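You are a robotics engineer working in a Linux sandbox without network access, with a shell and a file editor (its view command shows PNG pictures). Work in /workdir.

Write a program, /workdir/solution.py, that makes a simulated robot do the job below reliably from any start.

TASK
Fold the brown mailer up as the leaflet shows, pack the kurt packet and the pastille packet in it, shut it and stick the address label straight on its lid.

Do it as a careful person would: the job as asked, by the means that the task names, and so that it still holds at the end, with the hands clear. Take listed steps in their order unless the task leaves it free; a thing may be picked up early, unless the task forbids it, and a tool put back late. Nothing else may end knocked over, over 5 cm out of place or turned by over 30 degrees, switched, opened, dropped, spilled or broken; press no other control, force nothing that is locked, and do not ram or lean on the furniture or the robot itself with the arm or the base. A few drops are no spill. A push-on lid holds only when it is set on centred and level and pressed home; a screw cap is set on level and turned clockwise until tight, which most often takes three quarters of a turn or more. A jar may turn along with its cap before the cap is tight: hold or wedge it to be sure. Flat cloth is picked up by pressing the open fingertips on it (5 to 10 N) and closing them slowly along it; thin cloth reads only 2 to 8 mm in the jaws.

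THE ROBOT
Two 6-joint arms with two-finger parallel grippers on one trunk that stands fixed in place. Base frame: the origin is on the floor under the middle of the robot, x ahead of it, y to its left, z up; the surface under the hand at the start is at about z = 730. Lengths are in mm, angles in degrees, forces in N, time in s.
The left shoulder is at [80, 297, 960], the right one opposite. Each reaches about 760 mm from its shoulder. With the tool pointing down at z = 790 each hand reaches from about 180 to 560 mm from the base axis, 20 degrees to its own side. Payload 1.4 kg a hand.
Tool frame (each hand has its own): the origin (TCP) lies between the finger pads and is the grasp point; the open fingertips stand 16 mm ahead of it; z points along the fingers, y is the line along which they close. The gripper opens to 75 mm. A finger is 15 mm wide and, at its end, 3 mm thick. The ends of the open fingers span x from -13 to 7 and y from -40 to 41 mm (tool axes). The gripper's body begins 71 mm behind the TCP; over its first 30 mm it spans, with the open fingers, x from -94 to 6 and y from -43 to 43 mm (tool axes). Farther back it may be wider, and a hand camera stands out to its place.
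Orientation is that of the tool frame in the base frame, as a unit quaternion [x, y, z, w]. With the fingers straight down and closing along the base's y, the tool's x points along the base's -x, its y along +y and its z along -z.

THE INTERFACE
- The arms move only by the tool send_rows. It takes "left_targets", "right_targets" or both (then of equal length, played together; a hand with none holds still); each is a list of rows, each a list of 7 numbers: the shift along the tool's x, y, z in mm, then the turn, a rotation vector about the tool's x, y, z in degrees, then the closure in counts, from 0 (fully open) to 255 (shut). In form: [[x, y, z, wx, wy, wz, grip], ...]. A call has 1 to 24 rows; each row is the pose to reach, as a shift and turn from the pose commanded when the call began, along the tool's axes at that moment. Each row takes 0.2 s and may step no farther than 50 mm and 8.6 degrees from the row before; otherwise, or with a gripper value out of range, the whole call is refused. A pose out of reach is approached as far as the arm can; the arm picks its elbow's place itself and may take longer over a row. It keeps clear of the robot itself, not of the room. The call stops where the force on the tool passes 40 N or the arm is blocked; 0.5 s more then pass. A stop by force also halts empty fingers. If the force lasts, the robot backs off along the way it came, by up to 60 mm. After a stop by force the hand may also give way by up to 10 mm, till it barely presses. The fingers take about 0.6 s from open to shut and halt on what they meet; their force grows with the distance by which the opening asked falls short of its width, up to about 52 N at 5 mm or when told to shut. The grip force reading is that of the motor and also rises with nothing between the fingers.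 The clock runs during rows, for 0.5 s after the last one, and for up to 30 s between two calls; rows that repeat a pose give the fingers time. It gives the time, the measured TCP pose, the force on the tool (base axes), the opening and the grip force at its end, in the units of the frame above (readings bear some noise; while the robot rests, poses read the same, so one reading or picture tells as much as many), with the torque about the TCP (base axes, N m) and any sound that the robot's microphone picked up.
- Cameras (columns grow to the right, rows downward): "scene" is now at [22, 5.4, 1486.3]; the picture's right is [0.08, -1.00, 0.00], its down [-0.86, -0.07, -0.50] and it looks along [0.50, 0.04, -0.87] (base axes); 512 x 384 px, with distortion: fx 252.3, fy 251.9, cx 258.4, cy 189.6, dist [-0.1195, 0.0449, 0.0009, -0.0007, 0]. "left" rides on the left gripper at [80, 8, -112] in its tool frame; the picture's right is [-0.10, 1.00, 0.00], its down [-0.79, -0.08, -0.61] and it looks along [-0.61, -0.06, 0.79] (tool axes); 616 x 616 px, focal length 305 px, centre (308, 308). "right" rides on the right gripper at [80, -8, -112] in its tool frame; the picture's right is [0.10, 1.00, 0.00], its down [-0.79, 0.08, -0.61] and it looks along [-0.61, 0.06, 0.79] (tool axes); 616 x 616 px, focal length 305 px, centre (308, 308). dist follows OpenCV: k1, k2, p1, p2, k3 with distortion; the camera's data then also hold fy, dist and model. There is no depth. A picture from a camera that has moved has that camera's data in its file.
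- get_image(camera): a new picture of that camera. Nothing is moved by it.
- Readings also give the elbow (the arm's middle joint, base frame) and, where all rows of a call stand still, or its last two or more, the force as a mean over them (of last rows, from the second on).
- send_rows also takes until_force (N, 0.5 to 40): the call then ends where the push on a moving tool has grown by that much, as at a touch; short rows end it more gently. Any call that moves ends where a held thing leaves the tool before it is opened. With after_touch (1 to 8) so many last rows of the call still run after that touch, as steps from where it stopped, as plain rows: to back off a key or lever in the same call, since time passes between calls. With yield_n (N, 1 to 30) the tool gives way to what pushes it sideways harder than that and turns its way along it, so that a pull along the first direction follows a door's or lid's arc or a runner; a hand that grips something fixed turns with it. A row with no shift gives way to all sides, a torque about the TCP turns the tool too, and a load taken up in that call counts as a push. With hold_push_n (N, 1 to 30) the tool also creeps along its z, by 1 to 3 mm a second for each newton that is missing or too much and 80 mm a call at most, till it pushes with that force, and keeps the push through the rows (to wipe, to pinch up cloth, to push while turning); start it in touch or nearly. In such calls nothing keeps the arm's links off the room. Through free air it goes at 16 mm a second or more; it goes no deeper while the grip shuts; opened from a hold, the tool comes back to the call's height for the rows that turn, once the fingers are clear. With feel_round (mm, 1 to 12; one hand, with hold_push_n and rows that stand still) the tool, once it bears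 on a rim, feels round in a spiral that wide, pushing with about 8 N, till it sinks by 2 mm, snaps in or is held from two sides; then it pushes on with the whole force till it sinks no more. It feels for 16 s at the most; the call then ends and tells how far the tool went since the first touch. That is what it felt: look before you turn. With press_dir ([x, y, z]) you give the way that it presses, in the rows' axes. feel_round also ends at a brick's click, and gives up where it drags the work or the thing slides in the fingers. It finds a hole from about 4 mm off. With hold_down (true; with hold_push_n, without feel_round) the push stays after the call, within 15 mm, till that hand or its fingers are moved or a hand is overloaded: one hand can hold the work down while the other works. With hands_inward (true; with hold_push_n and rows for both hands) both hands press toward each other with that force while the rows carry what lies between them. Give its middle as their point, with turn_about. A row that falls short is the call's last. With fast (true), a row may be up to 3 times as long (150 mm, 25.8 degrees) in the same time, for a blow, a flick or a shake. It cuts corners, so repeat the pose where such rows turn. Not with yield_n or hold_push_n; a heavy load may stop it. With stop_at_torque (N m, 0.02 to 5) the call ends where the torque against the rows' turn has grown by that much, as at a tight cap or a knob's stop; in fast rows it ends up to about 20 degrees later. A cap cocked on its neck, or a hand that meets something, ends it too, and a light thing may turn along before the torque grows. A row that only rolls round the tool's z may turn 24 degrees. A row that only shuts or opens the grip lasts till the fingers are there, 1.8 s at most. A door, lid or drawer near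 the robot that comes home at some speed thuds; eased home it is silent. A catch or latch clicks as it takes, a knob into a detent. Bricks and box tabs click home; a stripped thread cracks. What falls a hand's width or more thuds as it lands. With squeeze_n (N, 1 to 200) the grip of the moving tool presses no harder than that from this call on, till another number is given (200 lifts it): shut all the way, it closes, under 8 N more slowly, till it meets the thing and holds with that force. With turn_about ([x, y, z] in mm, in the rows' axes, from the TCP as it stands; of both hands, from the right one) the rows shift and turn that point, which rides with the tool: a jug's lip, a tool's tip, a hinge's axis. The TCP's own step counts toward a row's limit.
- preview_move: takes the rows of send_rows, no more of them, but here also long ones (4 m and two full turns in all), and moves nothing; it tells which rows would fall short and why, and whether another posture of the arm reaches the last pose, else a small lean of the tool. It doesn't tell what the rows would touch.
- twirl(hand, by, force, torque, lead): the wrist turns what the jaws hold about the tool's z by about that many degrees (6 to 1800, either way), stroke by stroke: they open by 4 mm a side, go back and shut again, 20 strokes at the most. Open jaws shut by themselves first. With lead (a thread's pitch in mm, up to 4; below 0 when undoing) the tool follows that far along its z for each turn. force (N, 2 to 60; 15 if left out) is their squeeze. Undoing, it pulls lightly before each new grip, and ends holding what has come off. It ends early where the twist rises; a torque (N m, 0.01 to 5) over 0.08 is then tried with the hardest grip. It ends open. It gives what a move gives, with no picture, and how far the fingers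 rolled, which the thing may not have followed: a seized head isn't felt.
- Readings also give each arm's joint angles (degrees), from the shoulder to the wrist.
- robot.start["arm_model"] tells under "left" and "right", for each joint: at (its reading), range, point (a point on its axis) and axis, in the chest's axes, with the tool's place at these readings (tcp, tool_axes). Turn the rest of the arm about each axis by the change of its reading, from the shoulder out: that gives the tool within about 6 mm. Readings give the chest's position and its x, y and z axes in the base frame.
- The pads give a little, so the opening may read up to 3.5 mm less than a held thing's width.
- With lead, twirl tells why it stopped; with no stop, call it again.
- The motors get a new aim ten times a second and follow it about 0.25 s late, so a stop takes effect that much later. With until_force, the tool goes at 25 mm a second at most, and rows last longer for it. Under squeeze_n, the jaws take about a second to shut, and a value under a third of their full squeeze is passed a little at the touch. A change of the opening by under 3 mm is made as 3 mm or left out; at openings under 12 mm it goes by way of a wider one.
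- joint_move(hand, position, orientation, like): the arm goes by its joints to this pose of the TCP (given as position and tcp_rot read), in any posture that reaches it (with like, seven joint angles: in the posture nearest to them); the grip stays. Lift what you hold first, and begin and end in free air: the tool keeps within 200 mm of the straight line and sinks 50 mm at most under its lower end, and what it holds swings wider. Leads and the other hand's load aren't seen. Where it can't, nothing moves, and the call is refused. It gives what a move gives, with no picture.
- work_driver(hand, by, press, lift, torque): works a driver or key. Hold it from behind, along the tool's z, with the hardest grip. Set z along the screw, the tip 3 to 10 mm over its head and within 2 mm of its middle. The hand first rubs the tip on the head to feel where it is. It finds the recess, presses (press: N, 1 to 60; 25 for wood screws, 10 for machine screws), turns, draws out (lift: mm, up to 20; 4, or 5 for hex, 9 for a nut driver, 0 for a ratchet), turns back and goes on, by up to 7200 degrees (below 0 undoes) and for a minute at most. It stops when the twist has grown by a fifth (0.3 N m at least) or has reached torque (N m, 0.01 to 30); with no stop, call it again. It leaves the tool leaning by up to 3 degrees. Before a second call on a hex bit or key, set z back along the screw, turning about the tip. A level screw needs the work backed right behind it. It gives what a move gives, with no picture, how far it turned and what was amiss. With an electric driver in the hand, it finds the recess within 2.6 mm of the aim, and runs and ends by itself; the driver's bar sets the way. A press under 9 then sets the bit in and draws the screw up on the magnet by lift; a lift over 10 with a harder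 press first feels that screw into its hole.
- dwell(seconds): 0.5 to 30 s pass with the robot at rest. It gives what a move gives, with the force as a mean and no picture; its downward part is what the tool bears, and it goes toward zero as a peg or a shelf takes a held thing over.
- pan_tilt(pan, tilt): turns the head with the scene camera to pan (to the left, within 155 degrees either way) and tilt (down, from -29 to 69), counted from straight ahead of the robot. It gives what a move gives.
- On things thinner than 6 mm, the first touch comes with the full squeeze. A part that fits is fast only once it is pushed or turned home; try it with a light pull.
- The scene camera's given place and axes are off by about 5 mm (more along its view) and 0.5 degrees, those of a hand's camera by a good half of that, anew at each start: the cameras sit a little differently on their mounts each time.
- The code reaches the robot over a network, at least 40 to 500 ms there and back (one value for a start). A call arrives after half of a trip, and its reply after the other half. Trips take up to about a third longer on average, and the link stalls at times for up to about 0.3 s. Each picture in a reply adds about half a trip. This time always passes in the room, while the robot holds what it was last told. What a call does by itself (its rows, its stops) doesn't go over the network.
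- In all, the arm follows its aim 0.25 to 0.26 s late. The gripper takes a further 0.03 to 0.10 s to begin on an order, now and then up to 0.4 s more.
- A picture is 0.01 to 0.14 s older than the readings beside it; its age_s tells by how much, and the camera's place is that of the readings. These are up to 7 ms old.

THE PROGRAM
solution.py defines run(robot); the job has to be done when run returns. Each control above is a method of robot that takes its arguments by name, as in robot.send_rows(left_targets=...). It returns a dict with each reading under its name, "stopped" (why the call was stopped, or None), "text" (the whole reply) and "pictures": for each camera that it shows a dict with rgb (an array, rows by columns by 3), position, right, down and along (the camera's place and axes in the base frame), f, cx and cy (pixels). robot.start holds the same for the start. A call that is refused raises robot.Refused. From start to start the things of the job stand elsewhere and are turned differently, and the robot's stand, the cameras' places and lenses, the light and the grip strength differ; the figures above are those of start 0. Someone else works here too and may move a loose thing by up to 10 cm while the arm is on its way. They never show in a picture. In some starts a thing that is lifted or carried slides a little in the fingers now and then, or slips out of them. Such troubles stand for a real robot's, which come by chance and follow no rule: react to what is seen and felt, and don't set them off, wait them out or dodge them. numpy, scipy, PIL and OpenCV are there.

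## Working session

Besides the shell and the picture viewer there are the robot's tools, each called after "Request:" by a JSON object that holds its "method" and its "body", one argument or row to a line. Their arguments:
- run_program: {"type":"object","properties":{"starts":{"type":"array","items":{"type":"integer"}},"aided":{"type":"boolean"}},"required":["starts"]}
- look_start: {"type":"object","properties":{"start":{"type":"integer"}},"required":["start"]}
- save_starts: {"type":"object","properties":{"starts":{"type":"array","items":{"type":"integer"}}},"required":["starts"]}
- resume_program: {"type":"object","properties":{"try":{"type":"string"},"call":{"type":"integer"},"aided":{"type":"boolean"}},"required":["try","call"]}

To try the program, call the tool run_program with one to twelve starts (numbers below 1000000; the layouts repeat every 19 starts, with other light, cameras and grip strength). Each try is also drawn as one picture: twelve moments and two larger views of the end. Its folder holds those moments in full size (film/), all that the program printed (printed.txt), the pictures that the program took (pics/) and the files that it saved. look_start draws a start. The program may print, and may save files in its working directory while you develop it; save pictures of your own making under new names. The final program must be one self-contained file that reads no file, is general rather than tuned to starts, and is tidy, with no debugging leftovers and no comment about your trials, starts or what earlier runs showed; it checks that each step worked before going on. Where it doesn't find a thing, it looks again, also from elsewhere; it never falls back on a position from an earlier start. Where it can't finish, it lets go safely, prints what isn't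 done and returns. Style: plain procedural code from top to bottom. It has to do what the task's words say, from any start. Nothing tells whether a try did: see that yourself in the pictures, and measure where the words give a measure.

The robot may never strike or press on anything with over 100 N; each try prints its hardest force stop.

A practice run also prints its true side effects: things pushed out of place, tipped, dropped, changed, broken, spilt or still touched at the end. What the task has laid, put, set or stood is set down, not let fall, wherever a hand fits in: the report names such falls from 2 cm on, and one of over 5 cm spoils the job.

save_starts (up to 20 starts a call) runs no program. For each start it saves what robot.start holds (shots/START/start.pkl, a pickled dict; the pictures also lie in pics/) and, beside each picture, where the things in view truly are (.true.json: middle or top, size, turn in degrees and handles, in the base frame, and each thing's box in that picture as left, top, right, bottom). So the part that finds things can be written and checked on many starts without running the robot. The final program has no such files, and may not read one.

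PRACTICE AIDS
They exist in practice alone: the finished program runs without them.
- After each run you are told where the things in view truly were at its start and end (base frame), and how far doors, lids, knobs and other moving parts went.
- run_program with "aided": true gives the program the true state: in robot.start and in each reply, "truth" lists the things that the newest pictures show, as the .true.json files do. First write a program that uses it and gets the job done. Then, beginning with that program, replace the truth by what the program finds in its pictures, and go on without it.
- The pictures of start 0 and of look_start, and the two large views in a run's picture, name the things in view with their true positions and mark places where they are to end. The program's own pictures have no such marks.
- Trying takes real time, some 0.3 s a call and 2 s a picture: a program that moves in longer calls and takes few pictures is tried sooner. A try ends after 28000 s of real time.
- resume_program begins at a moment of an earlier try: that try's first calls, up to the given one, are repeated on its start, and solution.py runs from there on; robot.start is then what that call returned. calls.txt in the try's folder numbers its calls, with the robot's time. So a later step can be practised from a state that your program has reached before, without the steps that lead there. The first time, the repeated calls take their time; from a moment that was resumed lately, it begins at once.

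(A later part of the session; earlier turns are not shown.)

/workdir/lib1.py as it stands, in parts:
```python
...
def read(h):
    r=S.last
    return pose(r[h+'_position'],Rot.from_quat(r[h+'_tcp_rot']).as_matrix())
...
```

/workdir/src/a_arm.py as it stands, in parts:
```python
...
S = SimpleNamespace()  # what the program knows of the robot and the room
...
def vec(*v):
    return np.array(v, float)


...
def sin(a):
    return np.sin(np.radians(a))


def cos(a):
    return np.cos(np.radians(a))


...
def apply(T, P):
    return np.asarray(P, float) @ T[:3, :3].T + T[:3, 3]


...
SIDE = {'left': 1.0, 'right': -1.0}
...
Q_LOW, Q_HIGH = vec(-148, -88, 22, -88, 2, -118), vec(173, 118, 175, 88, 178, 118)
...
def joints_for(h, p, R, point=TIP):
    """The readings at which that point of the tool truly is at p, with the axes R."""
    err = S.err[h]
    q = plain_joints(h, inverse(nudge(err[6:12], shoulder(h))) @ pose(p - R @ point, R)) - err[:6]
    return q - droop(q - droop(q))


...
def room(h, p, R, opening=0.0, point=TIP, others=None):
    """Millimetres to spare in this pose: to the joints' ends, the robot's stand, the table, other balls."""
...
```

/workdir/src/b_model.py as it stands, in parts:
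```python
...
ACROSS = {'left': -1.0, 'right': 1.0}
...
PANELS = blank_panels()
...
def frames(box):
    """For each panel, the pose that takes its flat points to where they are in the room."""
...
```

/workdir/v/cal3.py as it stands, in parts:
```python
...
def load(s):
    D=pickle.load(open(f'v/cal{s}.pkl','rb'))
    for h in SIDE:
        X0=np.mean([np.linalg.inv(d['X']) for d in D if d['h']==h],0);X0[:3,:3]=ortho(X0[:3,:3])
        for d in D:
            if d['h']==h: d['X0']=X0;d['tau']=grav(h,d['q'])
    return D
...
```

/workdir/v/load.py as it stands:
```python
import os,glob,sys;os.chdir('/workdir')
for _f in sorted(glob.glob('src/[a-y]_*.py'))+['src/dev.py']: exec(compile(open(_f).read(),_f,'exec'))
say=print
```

```bash
cd /workdir; for f in runs/*/log.txt; do m=$(grep -aoE "w[LR]:? ?-?[0-9]+" $f | grep -oE "[0-9]+" | sort -n | tail -1); t=$(grep -aoE "tuck:? ?-?[0-9]+" $f | grep -oE "[0-9]+" | sort -n | tail -1); l=$(grep -aoE "lid:? ?-?[0-9]+" $f | grep -oE "[0-9]+" | sort -n | tail -1); [ -n "$m" ] && echo "$f wing $m tuck $t lid $l"; done; cat src/e_things.py; sed -n 1,60p src/c_see.py
```

```text
runs/047_start56/log.txt wing 4 tuck 11 lid 9


# ---------------------------------------------------------------- the other things on the table

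# Seen from above, each is made of bands (from y, to y, half the width); those of its print add up to its darkness.
LOOKS = {
    'kurt packet': SimpleNamespace(height=21, width=55, reach=60, tint=(-9, -0.1), top=[(-48, 48, 25.5)], print=(
        (33, 41, 26, 0.25), (2, 23, 22, 0.8), (-12, -5, 20, 0.4), (-25, -18, 8.5, 0.4), (-41, -33, 26, 0.25))),
    'pastille packet': SimpleNamespace(height=18, width=48, reach=60, tint=(0.7, 9), top=[(-50, 50, 22)], print=(
        (39.5, 46, 23, 0.3), (13, 23.5, 18, 0.7), (-3, 8, 19, 0.7), (-16, -9.5, 17, 0.45), (-28, -21, 8.5, 0.45),
        (-46, -39.5, 23, 0.3))),
    'label': SimpleNamespace(height=75, reach=102, tint=(-9, 0.3), top=[(-14, 83, 55), (-47, 0, 35)], print=(
        (-18, 95, 65, 1.6), (-18, 50, 38, -1.6), (-40, -20, 26, 0.6), (33, 43, 28, 0.3)))}
PACKETS = ('kurt packet', 'pastille packet')
CELL = 4.0
MAP_X, MAP_Y = np.arange(100, 950, CELL), np.arange(-720, 720, CELL)


def table_colour(view):
    """The bare table's redness and brightness in this picture."""
    xs, ys = np.arange(300, 620, 10.0), np.arange(-480, 540, 10.0)
    red, light = (from_above(view, image, TABLE, xs, ys) for image in (view.red, view.light))
    if np.isfinite(red).sum() < 50:
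        red, light = view.red, view.light
    bare = np.nanpercentile(red, 25, method='nearest')
    return bare, np.median(light[abs(red - bare) < 0.15])


def match_print(view, name, z, xs, ys, yaws):
    """How well the thing's print fits a map of the level z at best, and where."""
    looks, cell = LOOKS[name], xs[1] - xs[0]
    light, red = (from_above(view, image, z, xs, ys).astype(np.float32) for image in (view.light, view.red))
    if np.isfinite(light).sum() < 100:
        return 0.0, None
    light = cv2.GaussianBlur(np.nan_to_num(light - np.nanmedian(light)), (0, 0), 2 / cell)
    red = np.nan_to_num(red - table_colour(view)[0]).astype(np.float32)
    half, best = int(looks.reach / cell), (0.0, None)
    for yaw in yaws:
        x, y = np.tensordot(rz(-yaw)[:2, :2], np.mgrid[-half:half + 1, -half:half + 1] * cell, 1)

        def band(y0, y1, x1):
            return np.prod(np.clip(np.array([x1 - abs(x), y - y0, y1 - y]) / cell + 0.5, 0, 1), 0).astype(np.float32)

        ink = cv2.GaussianBlur(sum(dark * band(*edges) for *edges, dark in looks.print), (0, 0), 2.5 / cell)
        top = (sum(band(*edges) for edges in looks.top) > 0.5).astype(np.float32)
        tint = cv2.matchTemplate(red, ink ** 3 / (ink ** 3).sum(), cv2.TM_CCORR)
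        score = np.nan_to_num(cv2.matchTemplate(light, -ink, cv2.TM_CCOEFF_NORMED, mask=top))
        score[(score > 1) | (tint < looks.tint[0]) | (tint > looks.tint[1])] = 0
        i, j = np.unravel_index(score.argmax(), score.shape)
        if score[i, j] > best[0]:
            best = (score[i, j], SimpleNamespace(top=vec(xs[i + half], ys[j + half], z), yaw=yaw))
    return best


def find_thing(view, name, floor=TABLE, near=None):
    """The middle of the thing's top and its turn; None if it isn't seen."""
    z, reach = floor + LOOKS[name].height, LOOKS[name].reach
    if near is not None:
        xs, ys = (np.arange(-reach - 130, reach + 130, 3.0) + v for v in near[:2])
    else:
        xs, ys = np.arange(180 - reach, 770 + reach, 3.0), np.arange(-680 - reach, 680 + reach, 3.0)
    score, rough = match_print(view, name, z, xs, ys, np.arange(-180, 180, 9.0))
    if score < 0.5:
        return None
    xs, ys = (np.arange(-reach - 8, reach + 8, 1.0) + v for v in rough.top[:2])
    score, exact = match_print(view, name, z, xs, ys, rough.yaw + np.arange(-7, 7.1))
    if exact: exact.score = score
    return exact if score > 0.78 else None


def survey(view):
    """Maps how far each spot is from the feeder and the leaflet, and from anything that isn't bare table."""
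    bare_red, bare_light = table_colour(view)
    red, light = (from_above(view, image, TABLE, MAP_X, MAP_Y) for image in (view.red - bare_red, view.light - bare_light))
    X, Y = np.meshgrid(MAP_X, MAP_Y, indexing='ij')
    loose = from_above(view, silhouette(view, camera_pose(view), S.box).astype(float), TABLE, MAP_X, MAP_Y) > 0
    loose = cv2.dilate(loose.astype(np.uint8), np.ones((7, 7), np.uint8)) > 0
    for name in PACKETS:
        loose |= np.hypot(X - S.things[name].top[0] - 5, Y - S.things[name].top[1] - 3) < 85

    def solid(mask, cells):
        return cv2.morphologyEx((mask & ~loose).astype(np.uint8), cv2.MORPH_OPEN, np.ones((cells, cells), np.uint8))

    not_table = solid(~((abs(red) < 0.25) & (light > -1.4)), 4)
    S.front = np.percentile([MAP_X[np.flatnonzero(column[MAP_X < 330]).max(initial=0)]
                             for column in not_table.T[abs(MAP_Y - 130) < 330]], 70)
    drawings = solid((red > 0.2) & (X > 570) & (Y > -150) & (Y < 520), 3)
    blocked = cv2.dilate(drawings, np.ones((45, 36), np.uint8), anchor=(26, 29))  # the leaflet round its drawings
    label = S.things['label']
    x, y = np.tensordot(rz(-label.yaw)[:2, :2], [X - label.top[0], Y - label.top[1]], 1)
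    blocked |= (abs(x) < 61) & (abs(y - 30) < 61) | (abs(x) < 40) & (abs(y) < 52)
    S.clear, S.bare = (cv2.distanceTransform(1 - mask, cv2.DIST_L2, 5) * CELL for mask in (blocked, blocked | not_table))


def on_map(distances, P):
    return map_coordinates(distances, [(P[..., 0] - MAP_X[0]) / CELL, (P[..., 1] - MAP_Y[0]) / CELL], order=1, mode='nearest')

# ---------------------------------------------------------------- pictures

def given_pose(picture):
    U, _, V = np.linalg.svd(np.column_stack([picture[k] for k in ('right', 'down', 'along')]))
    return pose(picture['position'], U @ V)


def camera_pose(view, err=None):
    err = S.err[view.name] if err is None else err
    if view.name == 'scene':
        return view.given @ nudge(err)
    return tool_pose(view.name, view.q[view.name], err) @ S.mount[view.name] @ nudge(err[12:])


def pixels(view, camera, P):
    """Where points of the room show in the picture."""
    D = (P - camera[:3, 3]) @ camera[:3, :3]
    depth = np.maximum(D[..., 2], 5)
    x, y = D[..., 0] / depth, D[..., 1] / depth
    if view.dist is not None:
        k1, k2, p1, p2, _ = view.dist
        r2 = np.minimum(x * x + y * y, 2)
        grow = 1 + k1 * r2 + k2 * r2 * r2
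        x, y = x * grow + 2 * p1 * x * y + p2 * (r2 + 2 * x * x), y * grow + p1 * (r2 + 2 * y * y) + 2 * p2 * x * y
    return np.stack([x, y], -1) * view.focal + view.centre


def sample(image, uv):
    return map_coordinates(image, [uv[..., 1], uv[..., 0]], order=1, mode='constant', cval=np.nan)


def make_view(name, picture, q, openings):
    rgb = picture['rgb']
    soft = cv2.GaussianBlur(rgb.astype(np.float32), (0, 0), 0.5 if name == 'scene' else 0.8) + 4
    view = SimpleNamespace(name=name, rgb=rgb, q=q, given=given_pose(picture), dist=picture.get('dist'),
                           focal=vec(picture['f'], picture.get('fy', picture['f'])),
                           centre=vec(picture['cx'], picture['cy']) - 0.5,
                           red=np.log(soft[..., 0] / soft[..., 2]), light=np.log(soft.mean(2)))
    hidden, camera = np.zeros(rgb.shape[:2], np.uint8), camera_pose(view)
    for h in SIDE:
        B = balls(h, q[h], openings[h])[:10 if h == name else None]
        if name == 'scene':
            B = np.vstack([B, np.linspace(B[-4], B[-5], 9), np.linspace(B[-4], np.r_[shoulder(h), 50], 9)])
        depth = (B[:, :3] - camera[:3, 3]) @ camera[:3, 2]
        for uv, r, d in zip(pixels(view, camera, B[:, :3]), B[:, 3], depth):
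            if d > r:
                cv2.circle(hidden, tuple(np.rint(uv).astype(int).tolist()), int(view.focal[0] * r / d) + 1, 1, -1)
    view.hidden = hidden > 0
    return view


def take_view(name):
    picture, q = get_picture(name), {h: true_joints(h) for h in SIDE}
    if name in SIDE:
        q[name] += plain_joints(name, given_pose(picture) @ inverse(S.mount[name])) - joints(name)
    return make_view(name, picture, q, {h: width(h) for h in SIDE})


def silhouette(view, camera, box, shrink=1):
```

```bash
cd /workdir; sed -n 60,150p src/c_see.py; cat src/d_calib.py
```

```text
def silhouette(view, camera, box, shrink=1):
    mask = np.zeros([n // shrink for n in view.red.shape], np.uint8)
    for T, slab in zip(frames(box).values(), SLABS):
        uv = (pixels(view, camera, apply(T, slab)) + 0.5) / shrink - 0.5
        for face in np.rint(uv.clip(-4000, 4000) * 16).astype(np.int32):
            cv2.fillPoly(mask, [face], 1, shift=4)
    return mask


def sort_pixels(view, camera, box):
    """Marks each pixel as card (1), not card (-1) or unknown (0), by the colours round the mailer's likely place."""
    grow = 25 if view.name == 'scene' else 91
    inside = silhouette(view, camera, box)
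    near = cv2.dilate(inside, np.ones((grow, grow), np.uint8)).astype(bool) & ~view.hidden
    view.kind = np.zeros(view.red.shape, np.float32)
    if near.any():
        near &= view.light > np.percentile(view.light[near], 90) - 1.8
    if min((near & (inside == k)).sum() for k in (0, 1)) < 200:
        return
    low, high = np.percentile(view.red[near & (inside == 0)], 20), np.percentile(view.red[near & (inside == 1)], 65)
    for _ in range(4):
        card = view.red > (low + high) / 2
        low, high = (np.median(np.r_[view.red[near & part], low]) for part in (~card, card))
    if high - low > 0.2:
        dark = view.light < np.median(view.light[near & card]) - np.where(card, 1.6, 0.4)
        view.kind[:] = np.where(card, 1, -1) * ~(view.hidden | dark | (view.red > high + 0.55))


def find_edges(view, camera, box, reach):
    """Pairs points of the mailer's outline with edges between card and not card, within reach pixels."""
    panel, P = np.tile(EDGE_PANEL, 2), np.vstack([EDGE_POINT, EDGE_POINT + CARD * UP])
    world = placed(box, panel, P)
    uv = pixels(view, camera, world)
    tangent = pixels(view, camera, placed(box, panel, P + np.tile(EDGE_WAY, (2, 1)))) - uv
    normal = tangent[:, ::-1] * [1, -1] / (np.linalg.norm(tangent, axis=1)[:, None] + 1e-9)
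    mask = silhouette(view, camera, box).astype(np.float32)
    inside = np.nan_to_num(sample(mask, uv - 2.5 * normal) - sample(mask, uv + 2.5 * normal))
    normal *= np.sign(inside)[:, None]
    outermost = ((uv - np.roll(uv, len(EDGE_PANEL), 0)) * normal).sum(1) >= 0
    keep = (abs(inside) > 0.9) & outermost & (sample(mask, uv + 5 * normal) < 0.1) & ((world - camera[:3, 3]) @ camera[:3, 2] > 30)
    panel, P, uv, normal = panel[keep], P[keep], uv[keep], normal[keep]
    steps = np.arange(-reach - 3, reach + 3.1, 0.5)
    line = uv[:, None] + steps[None, :, None] * normal[:, None]
    red, kind = sample(view.red, line), np.nan_to_num(sample(view.kind, line))
    fall = np.nan_to_num(red[:, 4:-8] - red[:, 8:-4])
    usable = (kind[:, :-12] > 0.5) & (kind[:, 12:] < -0.5)
    best, i = (fall * usable * (1 - 0.3 * abs(steps[6:-6]) / reach)).argmax(1), np.arange(len(uv))
    found = usable[i, best] & (fall[i, best] > 0.1) & (best > 0) & (best < fall.shape[1] - 1)
    best = best.clip(1, fall.shape[1] - 2)
    a, b, c = (fall[i, best + k] for k in (-1, 0, 1))
    offset = steps[best + 6] + (0.25 * (a - c) / np.minimum(a - 2 * b + c, -1e-6)).clip(-0.5, 0.5)
    return SimpleNamespace(view=view, panel=panel[found], P=P[found], normal=normal[found],
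                           uv=(uv + normal * offset[:, None])[found], expected=panel[(kind != 0).all(1) | found])


def misses(edges, camera, box):
    return ((pixels(edges.view, camera, placed(box, edges.panel, edges.P)) - edges.uv) * edges.normal).sum(1)


def fit_mailer(views, box, spread):
    """The mailer's state that suits the pictures best; spread tells how far each free value may be off."""
    cameras, names, start = [camera_pose(v) for v in views], list(spread), dict(box)
    for view, camera in zip(views, cameras):
        sort_pixels(view, camera, box)
    shrinks = [1 if v.name == 'scene' else 3 for v in views]
    kinds = [cv2.resize(v.kind[:v.kind.shape[0] // k * k, :v.kind.shape[1] // k * k], None, fx=1 / k, fy=1 / k,
                        interpolation=cv2.INTER_AREA) for v, k in zip(views, shrinks)]

    def overlap(trial):
        cover = sum(kind[silhouette(v, c, trial, k) > 0].sum() for v, c, k, kind in zip(views, cameras, shrinks, kinds))
        return cover - 6 * sum(((trial[n] - start[n]) / spread[n]) ** 2 for n in names)

    for scale in (2.0, 1.0, 0.4):
        for n in names:
            if spread[n] * scale > 1.5:
                box = max(({**box, n: box[n] + d} for d in np.linspace(-1, 1, 9) * spread[n] * scale), key=overlap)
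    for reach in (7, 4, 3):
        found = [find_edges(v, c, box, reach) for v, c in zip(views, cameras)]

        def residuals(x):
            trial = {**box, **dict(zip(names, x))}
            return np.concatenate([misses(e, c, trial) for e, c in zip(found, cameras)]
                                  + [[0.5 * (trial[n] - start[n]) / spread[n] for n in names]])

        fit = least_squares(residuals, [box[n] for n in names], loss='cauchy', f_scale=reach / 3, max_nfev=15)
        box = {**box, **dict(zip(names, fit.x))}
    doubt = np.sqrt(np.diag(np.linalg.inv(fit.jac.T @ fit.jac + 1e-9 * np.eye(len(names)))))
    share = sum(len(e.panel) for e in found) / max(30, sum(len(e.expected) for e in found))
    return box, dict(zip(names, doubt)), share


# ---------------------------------------------------------------- finding the blank, calibrating on it

ARM_SPREAD = np.repeat([3.0, 3.0, 2.0, 10.0, 0.3, 2.7], 3)
SCENE_SPREAD = np.repeat([0.5, 5.0], 3)
FINGER_ENDS = np.array([(5.8, 39.4, 16), (5.8, -39.4, 16)])


def flat_blank(x, y, yaw):
    return {**{name: 0.0 for name in PANELS}, 'x': x, 'y': y, 'yaw': yaw}


def from_above(view, image, z, xs, ys):
    """The image as a map of the level z, rows along x and columns along y; NaN where it can't be seen."""
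    X, Y = np.meshgrid(xs, ys, indexing='ij')
    uv = pixels(view, camera_pose(view), np.stack([X, Y, 0 * X + z], -1))
    return sample(np.where(view.hidden, np.nan, image), uv)


def find_blank(view):
    """Slides and turns the blank's shape over the brown parts of the table; None if it fits nowhere."""
    cell, half = 5.0, 70
    xs, ys = np.arange(-100, 1050, cell), np.arange(-800, 800, cell)
    red = from_above(view, view.red, TABLE + CARD, xs, ys)
    bare = np.nanpercentile(red[(xs > 270) & (xs < 680)][:, abs(ys) < 450], 30)
    brown = np.nan_to_num(np.where(np.isnan(red), np.nan, np.where(red > bare + 0.28, 1, -1))).astype(np.float32)
    best = (0.55, None)
    for yaw in np.arange(-180, 180, 4.0):
        shape = np.zeros((2 * half + 1,) * 2, np.uint8)
        for slab in SLABS:
            cv2.fillPoly(shape, [np.rint((slab[0] @ rz(yaw).T)[:, 1::-1] / cell + half).astype(np.int32)], 1)
        rim = cv2.dilate(shape, np.ones((9, 9), np.uint8)) - shape
        score = cv2.matchTemplate(brown, (shape / shape.sum() - rim / rim.sum()).astype(np.float32) / 2, cv2.TM_CCORR)
        i, j = np.unravel_index(score.argmax(), score.shape)
        if score[i, j] > best[0]:
            best = (score[i, j], flat_blank(xs[i + half], ys[j + half], yaw))
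    return best[1] and fit_mailer([view], best[1], {'x': 6, 'y': 6, 'yaw': 3})[0]


def align_camera(view, box):
    """The edges of the flat blank in a picture whose camera may be several degrees off."""
    camera, pivot = camera_pose(view), tool_pose(view.name, view.q[view.name])[:3, 3]
    sort_pixels(view, camera, box)
    kind = np.pad(cv2.GaussianBlur(view.kind, (0, 0), 3), 1)
    panel, P, out = EDGE_PANEL[::3], EDGE_POINT[::3], np.cross(EDGE_WAY[::3], UP) * 5
    turns = np.array(np.meshgrid(*[np.arange(-7.5, 8, 1.25)] * 3)).reshape(3, -1).T
    Rs = Rot.from_rotvec(turns, degrees=True).as_matrix()
    sides = []
    for s in (1, -1):
        uv = pixels(view, camera, (placed(box, panel, P + s * out) - pivot) @ Rs + pivot)
        u, v = np.moveaxis(np.rint(uv).clip(-1, len(view.kind)).astype(int) + 1, -1, 0)
        sides.append(kind[v, u])
    score = np.minimum(np.maximum(*sides), -np.minimum(*sides)).clip(0).sum(1)
    camera = nudge(np.r_[turns[score.argmax()], 0, 0, 0], pivot) @ camera
    for reach in (14, 8, 4):
        edges = find_edges(view, camera, box, reach)
        fit = least_squares(lambda x: np.r_[misses(edges, nudge(x, pivot) @ camera, box), x * 0.08], np.zeros(6),
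                            loss='cauchy', f_scale=reach / 6, max_nfev=12)
        camera = nudge(fit.x, pivot) @ camera
    return edges


def finger_ends(views):
    """Where the ends of the open fingers show in a hand's pictures: the tops of two dark wedges."""
    found = []
    for u, v in np.rint(pixels(views[0], S.mount[views[0].name], FINGER_ENDS)).astype(int):
        patch = np.exp(np.max([view.light[v - 24:v + 24, u - 24:u + 24] for view in views], 0))
        patch = cv2.resize(patch, None, fx=4, fy=4, interpolation=cv2.INTER_CUBIC)
        dark = patch < (np.percentile(patch[-40:], 10) + np.percentile(patch[:60], 30)) / 2
        _, labels, stats, _ = cv2.connectedComponentsWithStats(dark.astype(np.uint8))
        rows, columns = np.nonzero(labels == 1 + stats[1:, 4].argmax())
        found.append((u - 24.5 + (columns[rows <= rows.min() + 4].mean() + 0.5) / 4, v - 24.5 + rows.min() / 4))
    return np.array(found)


def calibrate(views, box):
    """Finds the errors of both arms and of the three cameras from pictures of the flat blank."""
    ends = {h: finger_ends([v for v in views if v.name == h]) for h in SIDE}
    lenses = {v.name: v for v in views}
    spread = np.r_[ARM_SPREAD, ARM_SPREAD, SCENE_SPREAD]
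    x = np.r_[S.err['left'], S.err['right'], S.err['scene'], [box[n] for n in PLACE]]

    def errors(x):
        return {'left': x[:18], 'right': x[18:36], 'scene': x[36:42]}

    def residuals(x):
        err, base = errors(x), pose([x[42], x[43], TABLE], rz(x[44]))
        parts = [((pixels(e.view, camera_pose(e.view, err[e.view.name]), apply(base, e.P[::4])) - e.uv[::4]) * e.normal[::4]).sum(1)
                 for e in found]
        for h in SIDE:
            miss = (pixels(lenses[h], S.mount[h] @ nudge(err[h][12:]), FINGER_ENDS) - ends[h]).ravel()
            parts.append(2 * miss)
        return np.concatenate(parts + [1.5 * x[:42] / spread])

    found = [find_edges(v, camera_pose(v), box, 3) if v.name == 'scene' else align_camera(v, box) for v in views]
    for reach in (6, 4):
        x = robust_fit(residuals, x, (50, 10, 3, 1.5, 1) if reach == 6 else (1.5, 1, 1), plain=46 + 4)
        S.err, box = errors(x), flat_blank(*x[42:])
        found = [find_edges(v, camera_pose(v), box, reach) for v in views]
    shares = [(abs(misses(e, camera_pose(e.view), box)) < 2.5).sum() / max(40, len(e.expected)) for e in found]
    return box, shares



def rest(h):
    """The route to a place at the side from which the arm hides nothing of the table."""
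    return route(h, (170, 510 * SIDE[h], 985), rz(25 * SIDE[h]) @ DOWN, over=TABLE + 190)


def calibration_poses(h):
    s = SIDE[h]
    x, y = np.clip(at(0, 40, 0)[:2], (380, -110), (450, 110))
    return [(vec(x + dx, y + s * dy, z), lean(s * heading, angle, s * roll)) for dx, dy, z, heading, angle, roll in (
        (-30, 180, 900, 170, 5, 0), (-50, 140, 850, 140, 30, 0), (10, 150, 860, 120, 40, 55), (20, 130, 850, 90, 12, 0),
        (50, 190, 860, 90, 30, -5), (-40, 170, 850, 70, 8, 0), (0, 150, 880, 110, 25, -10))]


def find_and_calibrate():
    fly({h: rest(h) for h in SIDE})
    for pan in (None, 0, 25, -25):
        if pan is not None:
            heard(S.robot.pan_tilt(pan=pan, tilt=58))
        views = [take_view('scene')]
        S.box = find_blank(views[0])
        if S.box:
            break
    else:
        raise GiveUp('the flat mailer was not found')
    for poses in zip(*map(calibration_poses, SIDE)):
        fly({h: route(h, p, R) + [way(p, R, hold=1)] for h, (p, R) in zip(SIDE, poses)})
        views += [take_view(h) for h in SIDE]
    S.box, shares = calibrate(views, S.box);S.views=views
    say('shares', np.round(shares, 2).tolist())
    if np.median(shares) < 0.5:
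        raise GiveUp('the pictures of the mailer do not agree')
    return views[0]
```

```bash
cd /workdir; cat > v/lidkin.py <<'E'
import pickle,sys
exec(open('v/load.py').read())
vars(S).update(pickle.load(open('ck/56_307.6.pkl','rb')))
np.set_printoptions(precision=0,suppress=True,linewidth=200)
for n in PANELS: S.box[n]=0 if n in('lid','tuck') or 'wing' in n else 90
S.box['back']=88
def wing(h,w,lam,tilt):
    T=frames({**S.box,h+' wing':w,'lid':lam})[h+' wing'];s=ACROSS[h]
    z=T[:3,:3]@vec(-s*sin(tilt),-cos(tilt),0);x=T[:3,:3]@vec(s*cos(tilt),-sin(tilt),0)
    return apply(T,(s*129,207,1.5)),np.column_stack([x,np.cross(z,x),z])
def tuck(h,tau,lam,tilt,cam):
    T=frames({**S.box,'tuck':tau,'lid':lam})['tuck'];s=ACROSS[h]
    z=T[:3,:3]@vec(-s*sin(tilt),-cos(tilt),0);x=cam*T[:3,:3]@vec(s*cos(tilt),-sin(tilt),0)
    return apply(T,(s*25,280,1.5)),np.column_stack([x,np.cross(z,x),z])
for bx,by in((430,45),(430,0),(455,0)):
    S.box.update(x=bx,y=by,yaw=-90);print('box',bx,by)
    for h in SIDE:
        print('  wing',h,[round(room(h,*wing(h,w,l,33))) for w,l in((0,0),(45,0),(97,0),(97,20),(97,30),(97,40),(97,45))])
    for tilt in(30,45,60):
        for cam in(1,-1):
            print('  tuck left',tilt,cam,[round(room('left',*tuck('left',t,l,tilt,cam))) for t,l in((0,25),(40,25),(65,25),(80,25),(95,25),(110,25),(50,50),(65,50),(80,50),(100,50))],joints_for('left',*tuck('left',80,25,tilt,cam)))
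E
python3 v/lidkin.py
```

```text
box 430 45
  wing left [71, 170, 122, 71, 59, 27, -4]
  wing right [93, 170, 122, 71, 59, 39, 7]
  tuck left 30 1 [197, 84, -62, -178, -236, -260, -205, -264, -287, -290] [  45.   62.  148. -129.  103.  -98.]
  tuck left 30 -1 [29, 56, -73, -178, -239, -271, -225, -279, -306, -323] [  23.   59.  151. -130.   81.   86.]
  tuck left 45 1 [196, 75, -80, -182, -233, -255, -224, -269, -287, -291] [  34.   61.  152. -131.   77.  -96.]
  tuck left 45 -1 [42, 66, -49, -140, -202, -242, -185, -243, -279, -308] [  14.   54.  147. -120.   57.   88.]
  tuck left 60 1 [131, 70, -75, -163, -213, -238, -214, -256, -274, -283] [  23.   58.  152. -126.   51.  -95.]
  tuck left 60 -1 [45, 70, -18, -93, -153, -201, -134, -192, -236, -281] [   8.   51.  139. -108.   37.   88.]
box 430 0
  wing left [83, 170, 122, 71, 59, 33, 3]
  wing right [85, 170, 122, 71, 59, 32, 1]
  tuck left 30 1 [197, 84, -33, -144, -206, -233, -161, -229, -257, -263] [  51.   60.  141. -121.  109. -100.]
  tuck left 30 -1 [3, 42, -53, -155, -216, -250, -191, -251, -282, -300] [  32.   58.  147. -124.   90.   84.]
  tuck left 45 1 [196, 77, -53, -149, -203, -228, -180, -233, -256, -262] [  42.   59.  146. -122.   85.  -98.]
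  tuck left 45 -1 [12, 52, -38, -122, -181, -220, -162, -219, -254, -282] [  22.   54.  144. -115.   66.   86.]
  tuck left 60 1 [151, 71, -56, -136, -184, -209, -179, -222, -242, -251] [  32.   56.  147. -119.   60.  -97.]
  tuck left 60 -1 [7, 54, -12, -78, -131, -173, -117, -169, -208, -247] [  16.   51.  137. -104.   45.   86.]
box 455 0
  wing left [60, 195, 146, 96, 84, 45, 16]
  wing right [62, 195, 146, 96, 84, 44, 15]
  tuck left 30 1 [209, 96, -21, -127, -188, -216, -145, -212, -241, -263] [  48.   60.  137. -117.  105.  -99.]
  tuck left 30 -1 [8, 46, -35, -133, -195, -230, -167, -228, -262, -282] [  29.   57.  142. -118.   87.   85.]
  tuck left 45 1 [216, 88, -38, -130, -184, -210, -160, -214, -238, -246] [  39.   58.  142. -118.   82.  -97.]
  tuck left 45 -1 [17, 55, -20, -101, -160, -200, -138, -195, -233, -263] [  21.   54.  138. -110.   64.   86.]
  tuck left 60 1 [147, 86, -38, -115, -164, -190, -155, -201, -223, -234] [  29.   55.  143. -114.   57.  -96.]
  tuck left 60 -1 [11, 56, 6, -59, -112, -155, -95, -147, -188, -229] [  15.   52.  131. -100.   43.   86.]
```

```bash
cd /workdir; python3 - <<'E'
s=open('v/lidkin.py').read()
s=s[:s.index('for bx,by')].replace("(s*25,280,1.5)","(s*62,290,1.5)")
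s+='''
for bx,by in((430,45),(430,0),(460,0),(460,-40),(460,60)):
    S.box.update(x=bx,y=by,yaw=-90);print('box',bx,by)
    for tilt in(65,75,85):
        for cam in(-1,):
            print('  tuck left',tilt,cam,[round(room('left',*tuck('left',t,l,tilt,cam))) for t,l in((0,25),(40,25),(65,25),(80,25),(95,25),(70,50),(95,50),(100,70))],*[joints_for('left',*tuck('left',t,l,tilt,cam)) for t,l in((0,25),(90,25),(95,50))])
print(Q_LOW,Q_HIGH)
'''
exec(s)
E
```

```text
box 430 45
  tuck left 65 -1 [75, 77, -14, -99, -168, -225, -298, -371] [  1.  25. 117.  15.  24.  93.] [   1.   58.  134. -122.   24.   90.] [   1.   79.  121. -159.   24.   89.]
  tuck left 75 -1 [34, 35, 9, -68, -135, -190, -274, -365] [  0.  32. 115.  10.  14.  93.] [   0.   55.  128. -113.   14.   90.] [   0.   73.  121. -153.   14.   90.]
  tuck left 85 -1 [-5, -3, -3, -29, -88, -140, -224, -327] [  0.  38. 114.  -2.   4.  99.] [   0.   53.  122. -102.    4.   87.] [   1.   66.  122. -141.    4.   83.]
box 430 0
  tuck left 65 -1 [33, 66, -14, -83, -141, -195, -256, -322] [  8.  25. 120.   0.  28. 107.] [   9.   56.  134. -116.   32.   85.] [   9.   77.  124. -149.   30.   76.]
  tuck left 75 -1 [11, 58, 8, -47, -97, -149, -211, -287] [  7.  31. 120. -13.  18. 112.] [   7.   53.  128. -105.   21.   83.] [   8.   69.  125. -138.   20.   72.]
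  tuck left 85 -1 [-69, 23, 24, -1, -29, -79, -119, -182] [  7.  41. 122. -44.   9. 132.] [  7.  50. 122. -90.  11.  77.] [   8.   59.  128. -115.   11.   57.]
box 460 0
  tuck left 65 -1 [37, 68, 8, -60, -117, -168, -232, -299] [  7.  30. 111.   4.  27. 106.] [   8.   57.  127. -110.   31.   85.] [   8.   77.  117. -143.   29.   77.]
  tuck left 75 -1 [16, 60, 29, -26, -75, -124, -189, -266] [  7.  36. 112.  -8.  17. 111.] [   7.   55.  121. -100.   20.   83.] [   8.   70.  118. -132.   19.   73.]
  tuck left 85 -1 [-63, 21, 22, 19, -10, -57, -98, -162] [  7.  44. 113. -38.   8. 131.] [  7.  53. 114. -85.  10.  77.] [   8.   60.  121. -110.   10.   58.]
box 460 -40
  tuck left 65 -1 [2, 53, 12, -47, -97, -147, -202, -262] [ 13.  31. 112.  -5.  31. 114.] [  14.   57.  125. -105.   37.   82.] [  15.   75.  117. -136.   35.   70.]
  tuck left 75 -1 [-27, 44, 33, -13, -53, -101, -152, -217] [ 12.  37. 112. -20.  21. 122.] [ 13.  55. 119. -95.  26.  80.] [  14.   68.  119. -123.   24.   65.]
  tuck left 85 -1 [-102, 18, 44, 31, 11, -36, -63, -114] [ 12.  46. 112. -49.  14. 141.] [ 12.  53. 113. -81.  16.  74.] [  14.   59.  120. -101.   16.   51.]
box 460 60
  tuck left 65 -1 [72, 68, 9, -80, -152, -207, -285, -360] [ -2.  31. 107.  23.  23.  88.] [  -2.   59.  126. -118.   22.   93.] [  -2.   80.  112. -156.   22.   94.]
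  tuck left 75 -1 [31, 27, 26, -54, -128, -182, -273, -365] [ -2.  38. 103.  24.  13.  85.] [  -2.   58.  119. -111.   12.   94.] [  -2.   75.  110. -153.   12.   98.]
  tuck left 85 -1 [-8, -11, -12, -34, -117, -173, -278, -374] [-2. 46. 97. 31.  3. 76.] [  -2.   59.  111. -108.    2.   98.] [  -2.   72.  105. -154.    3.  107.]
[-148.  -88.   22.  -88.    2. -118.] [173. 118. 175.  88. 178. 118.]
```

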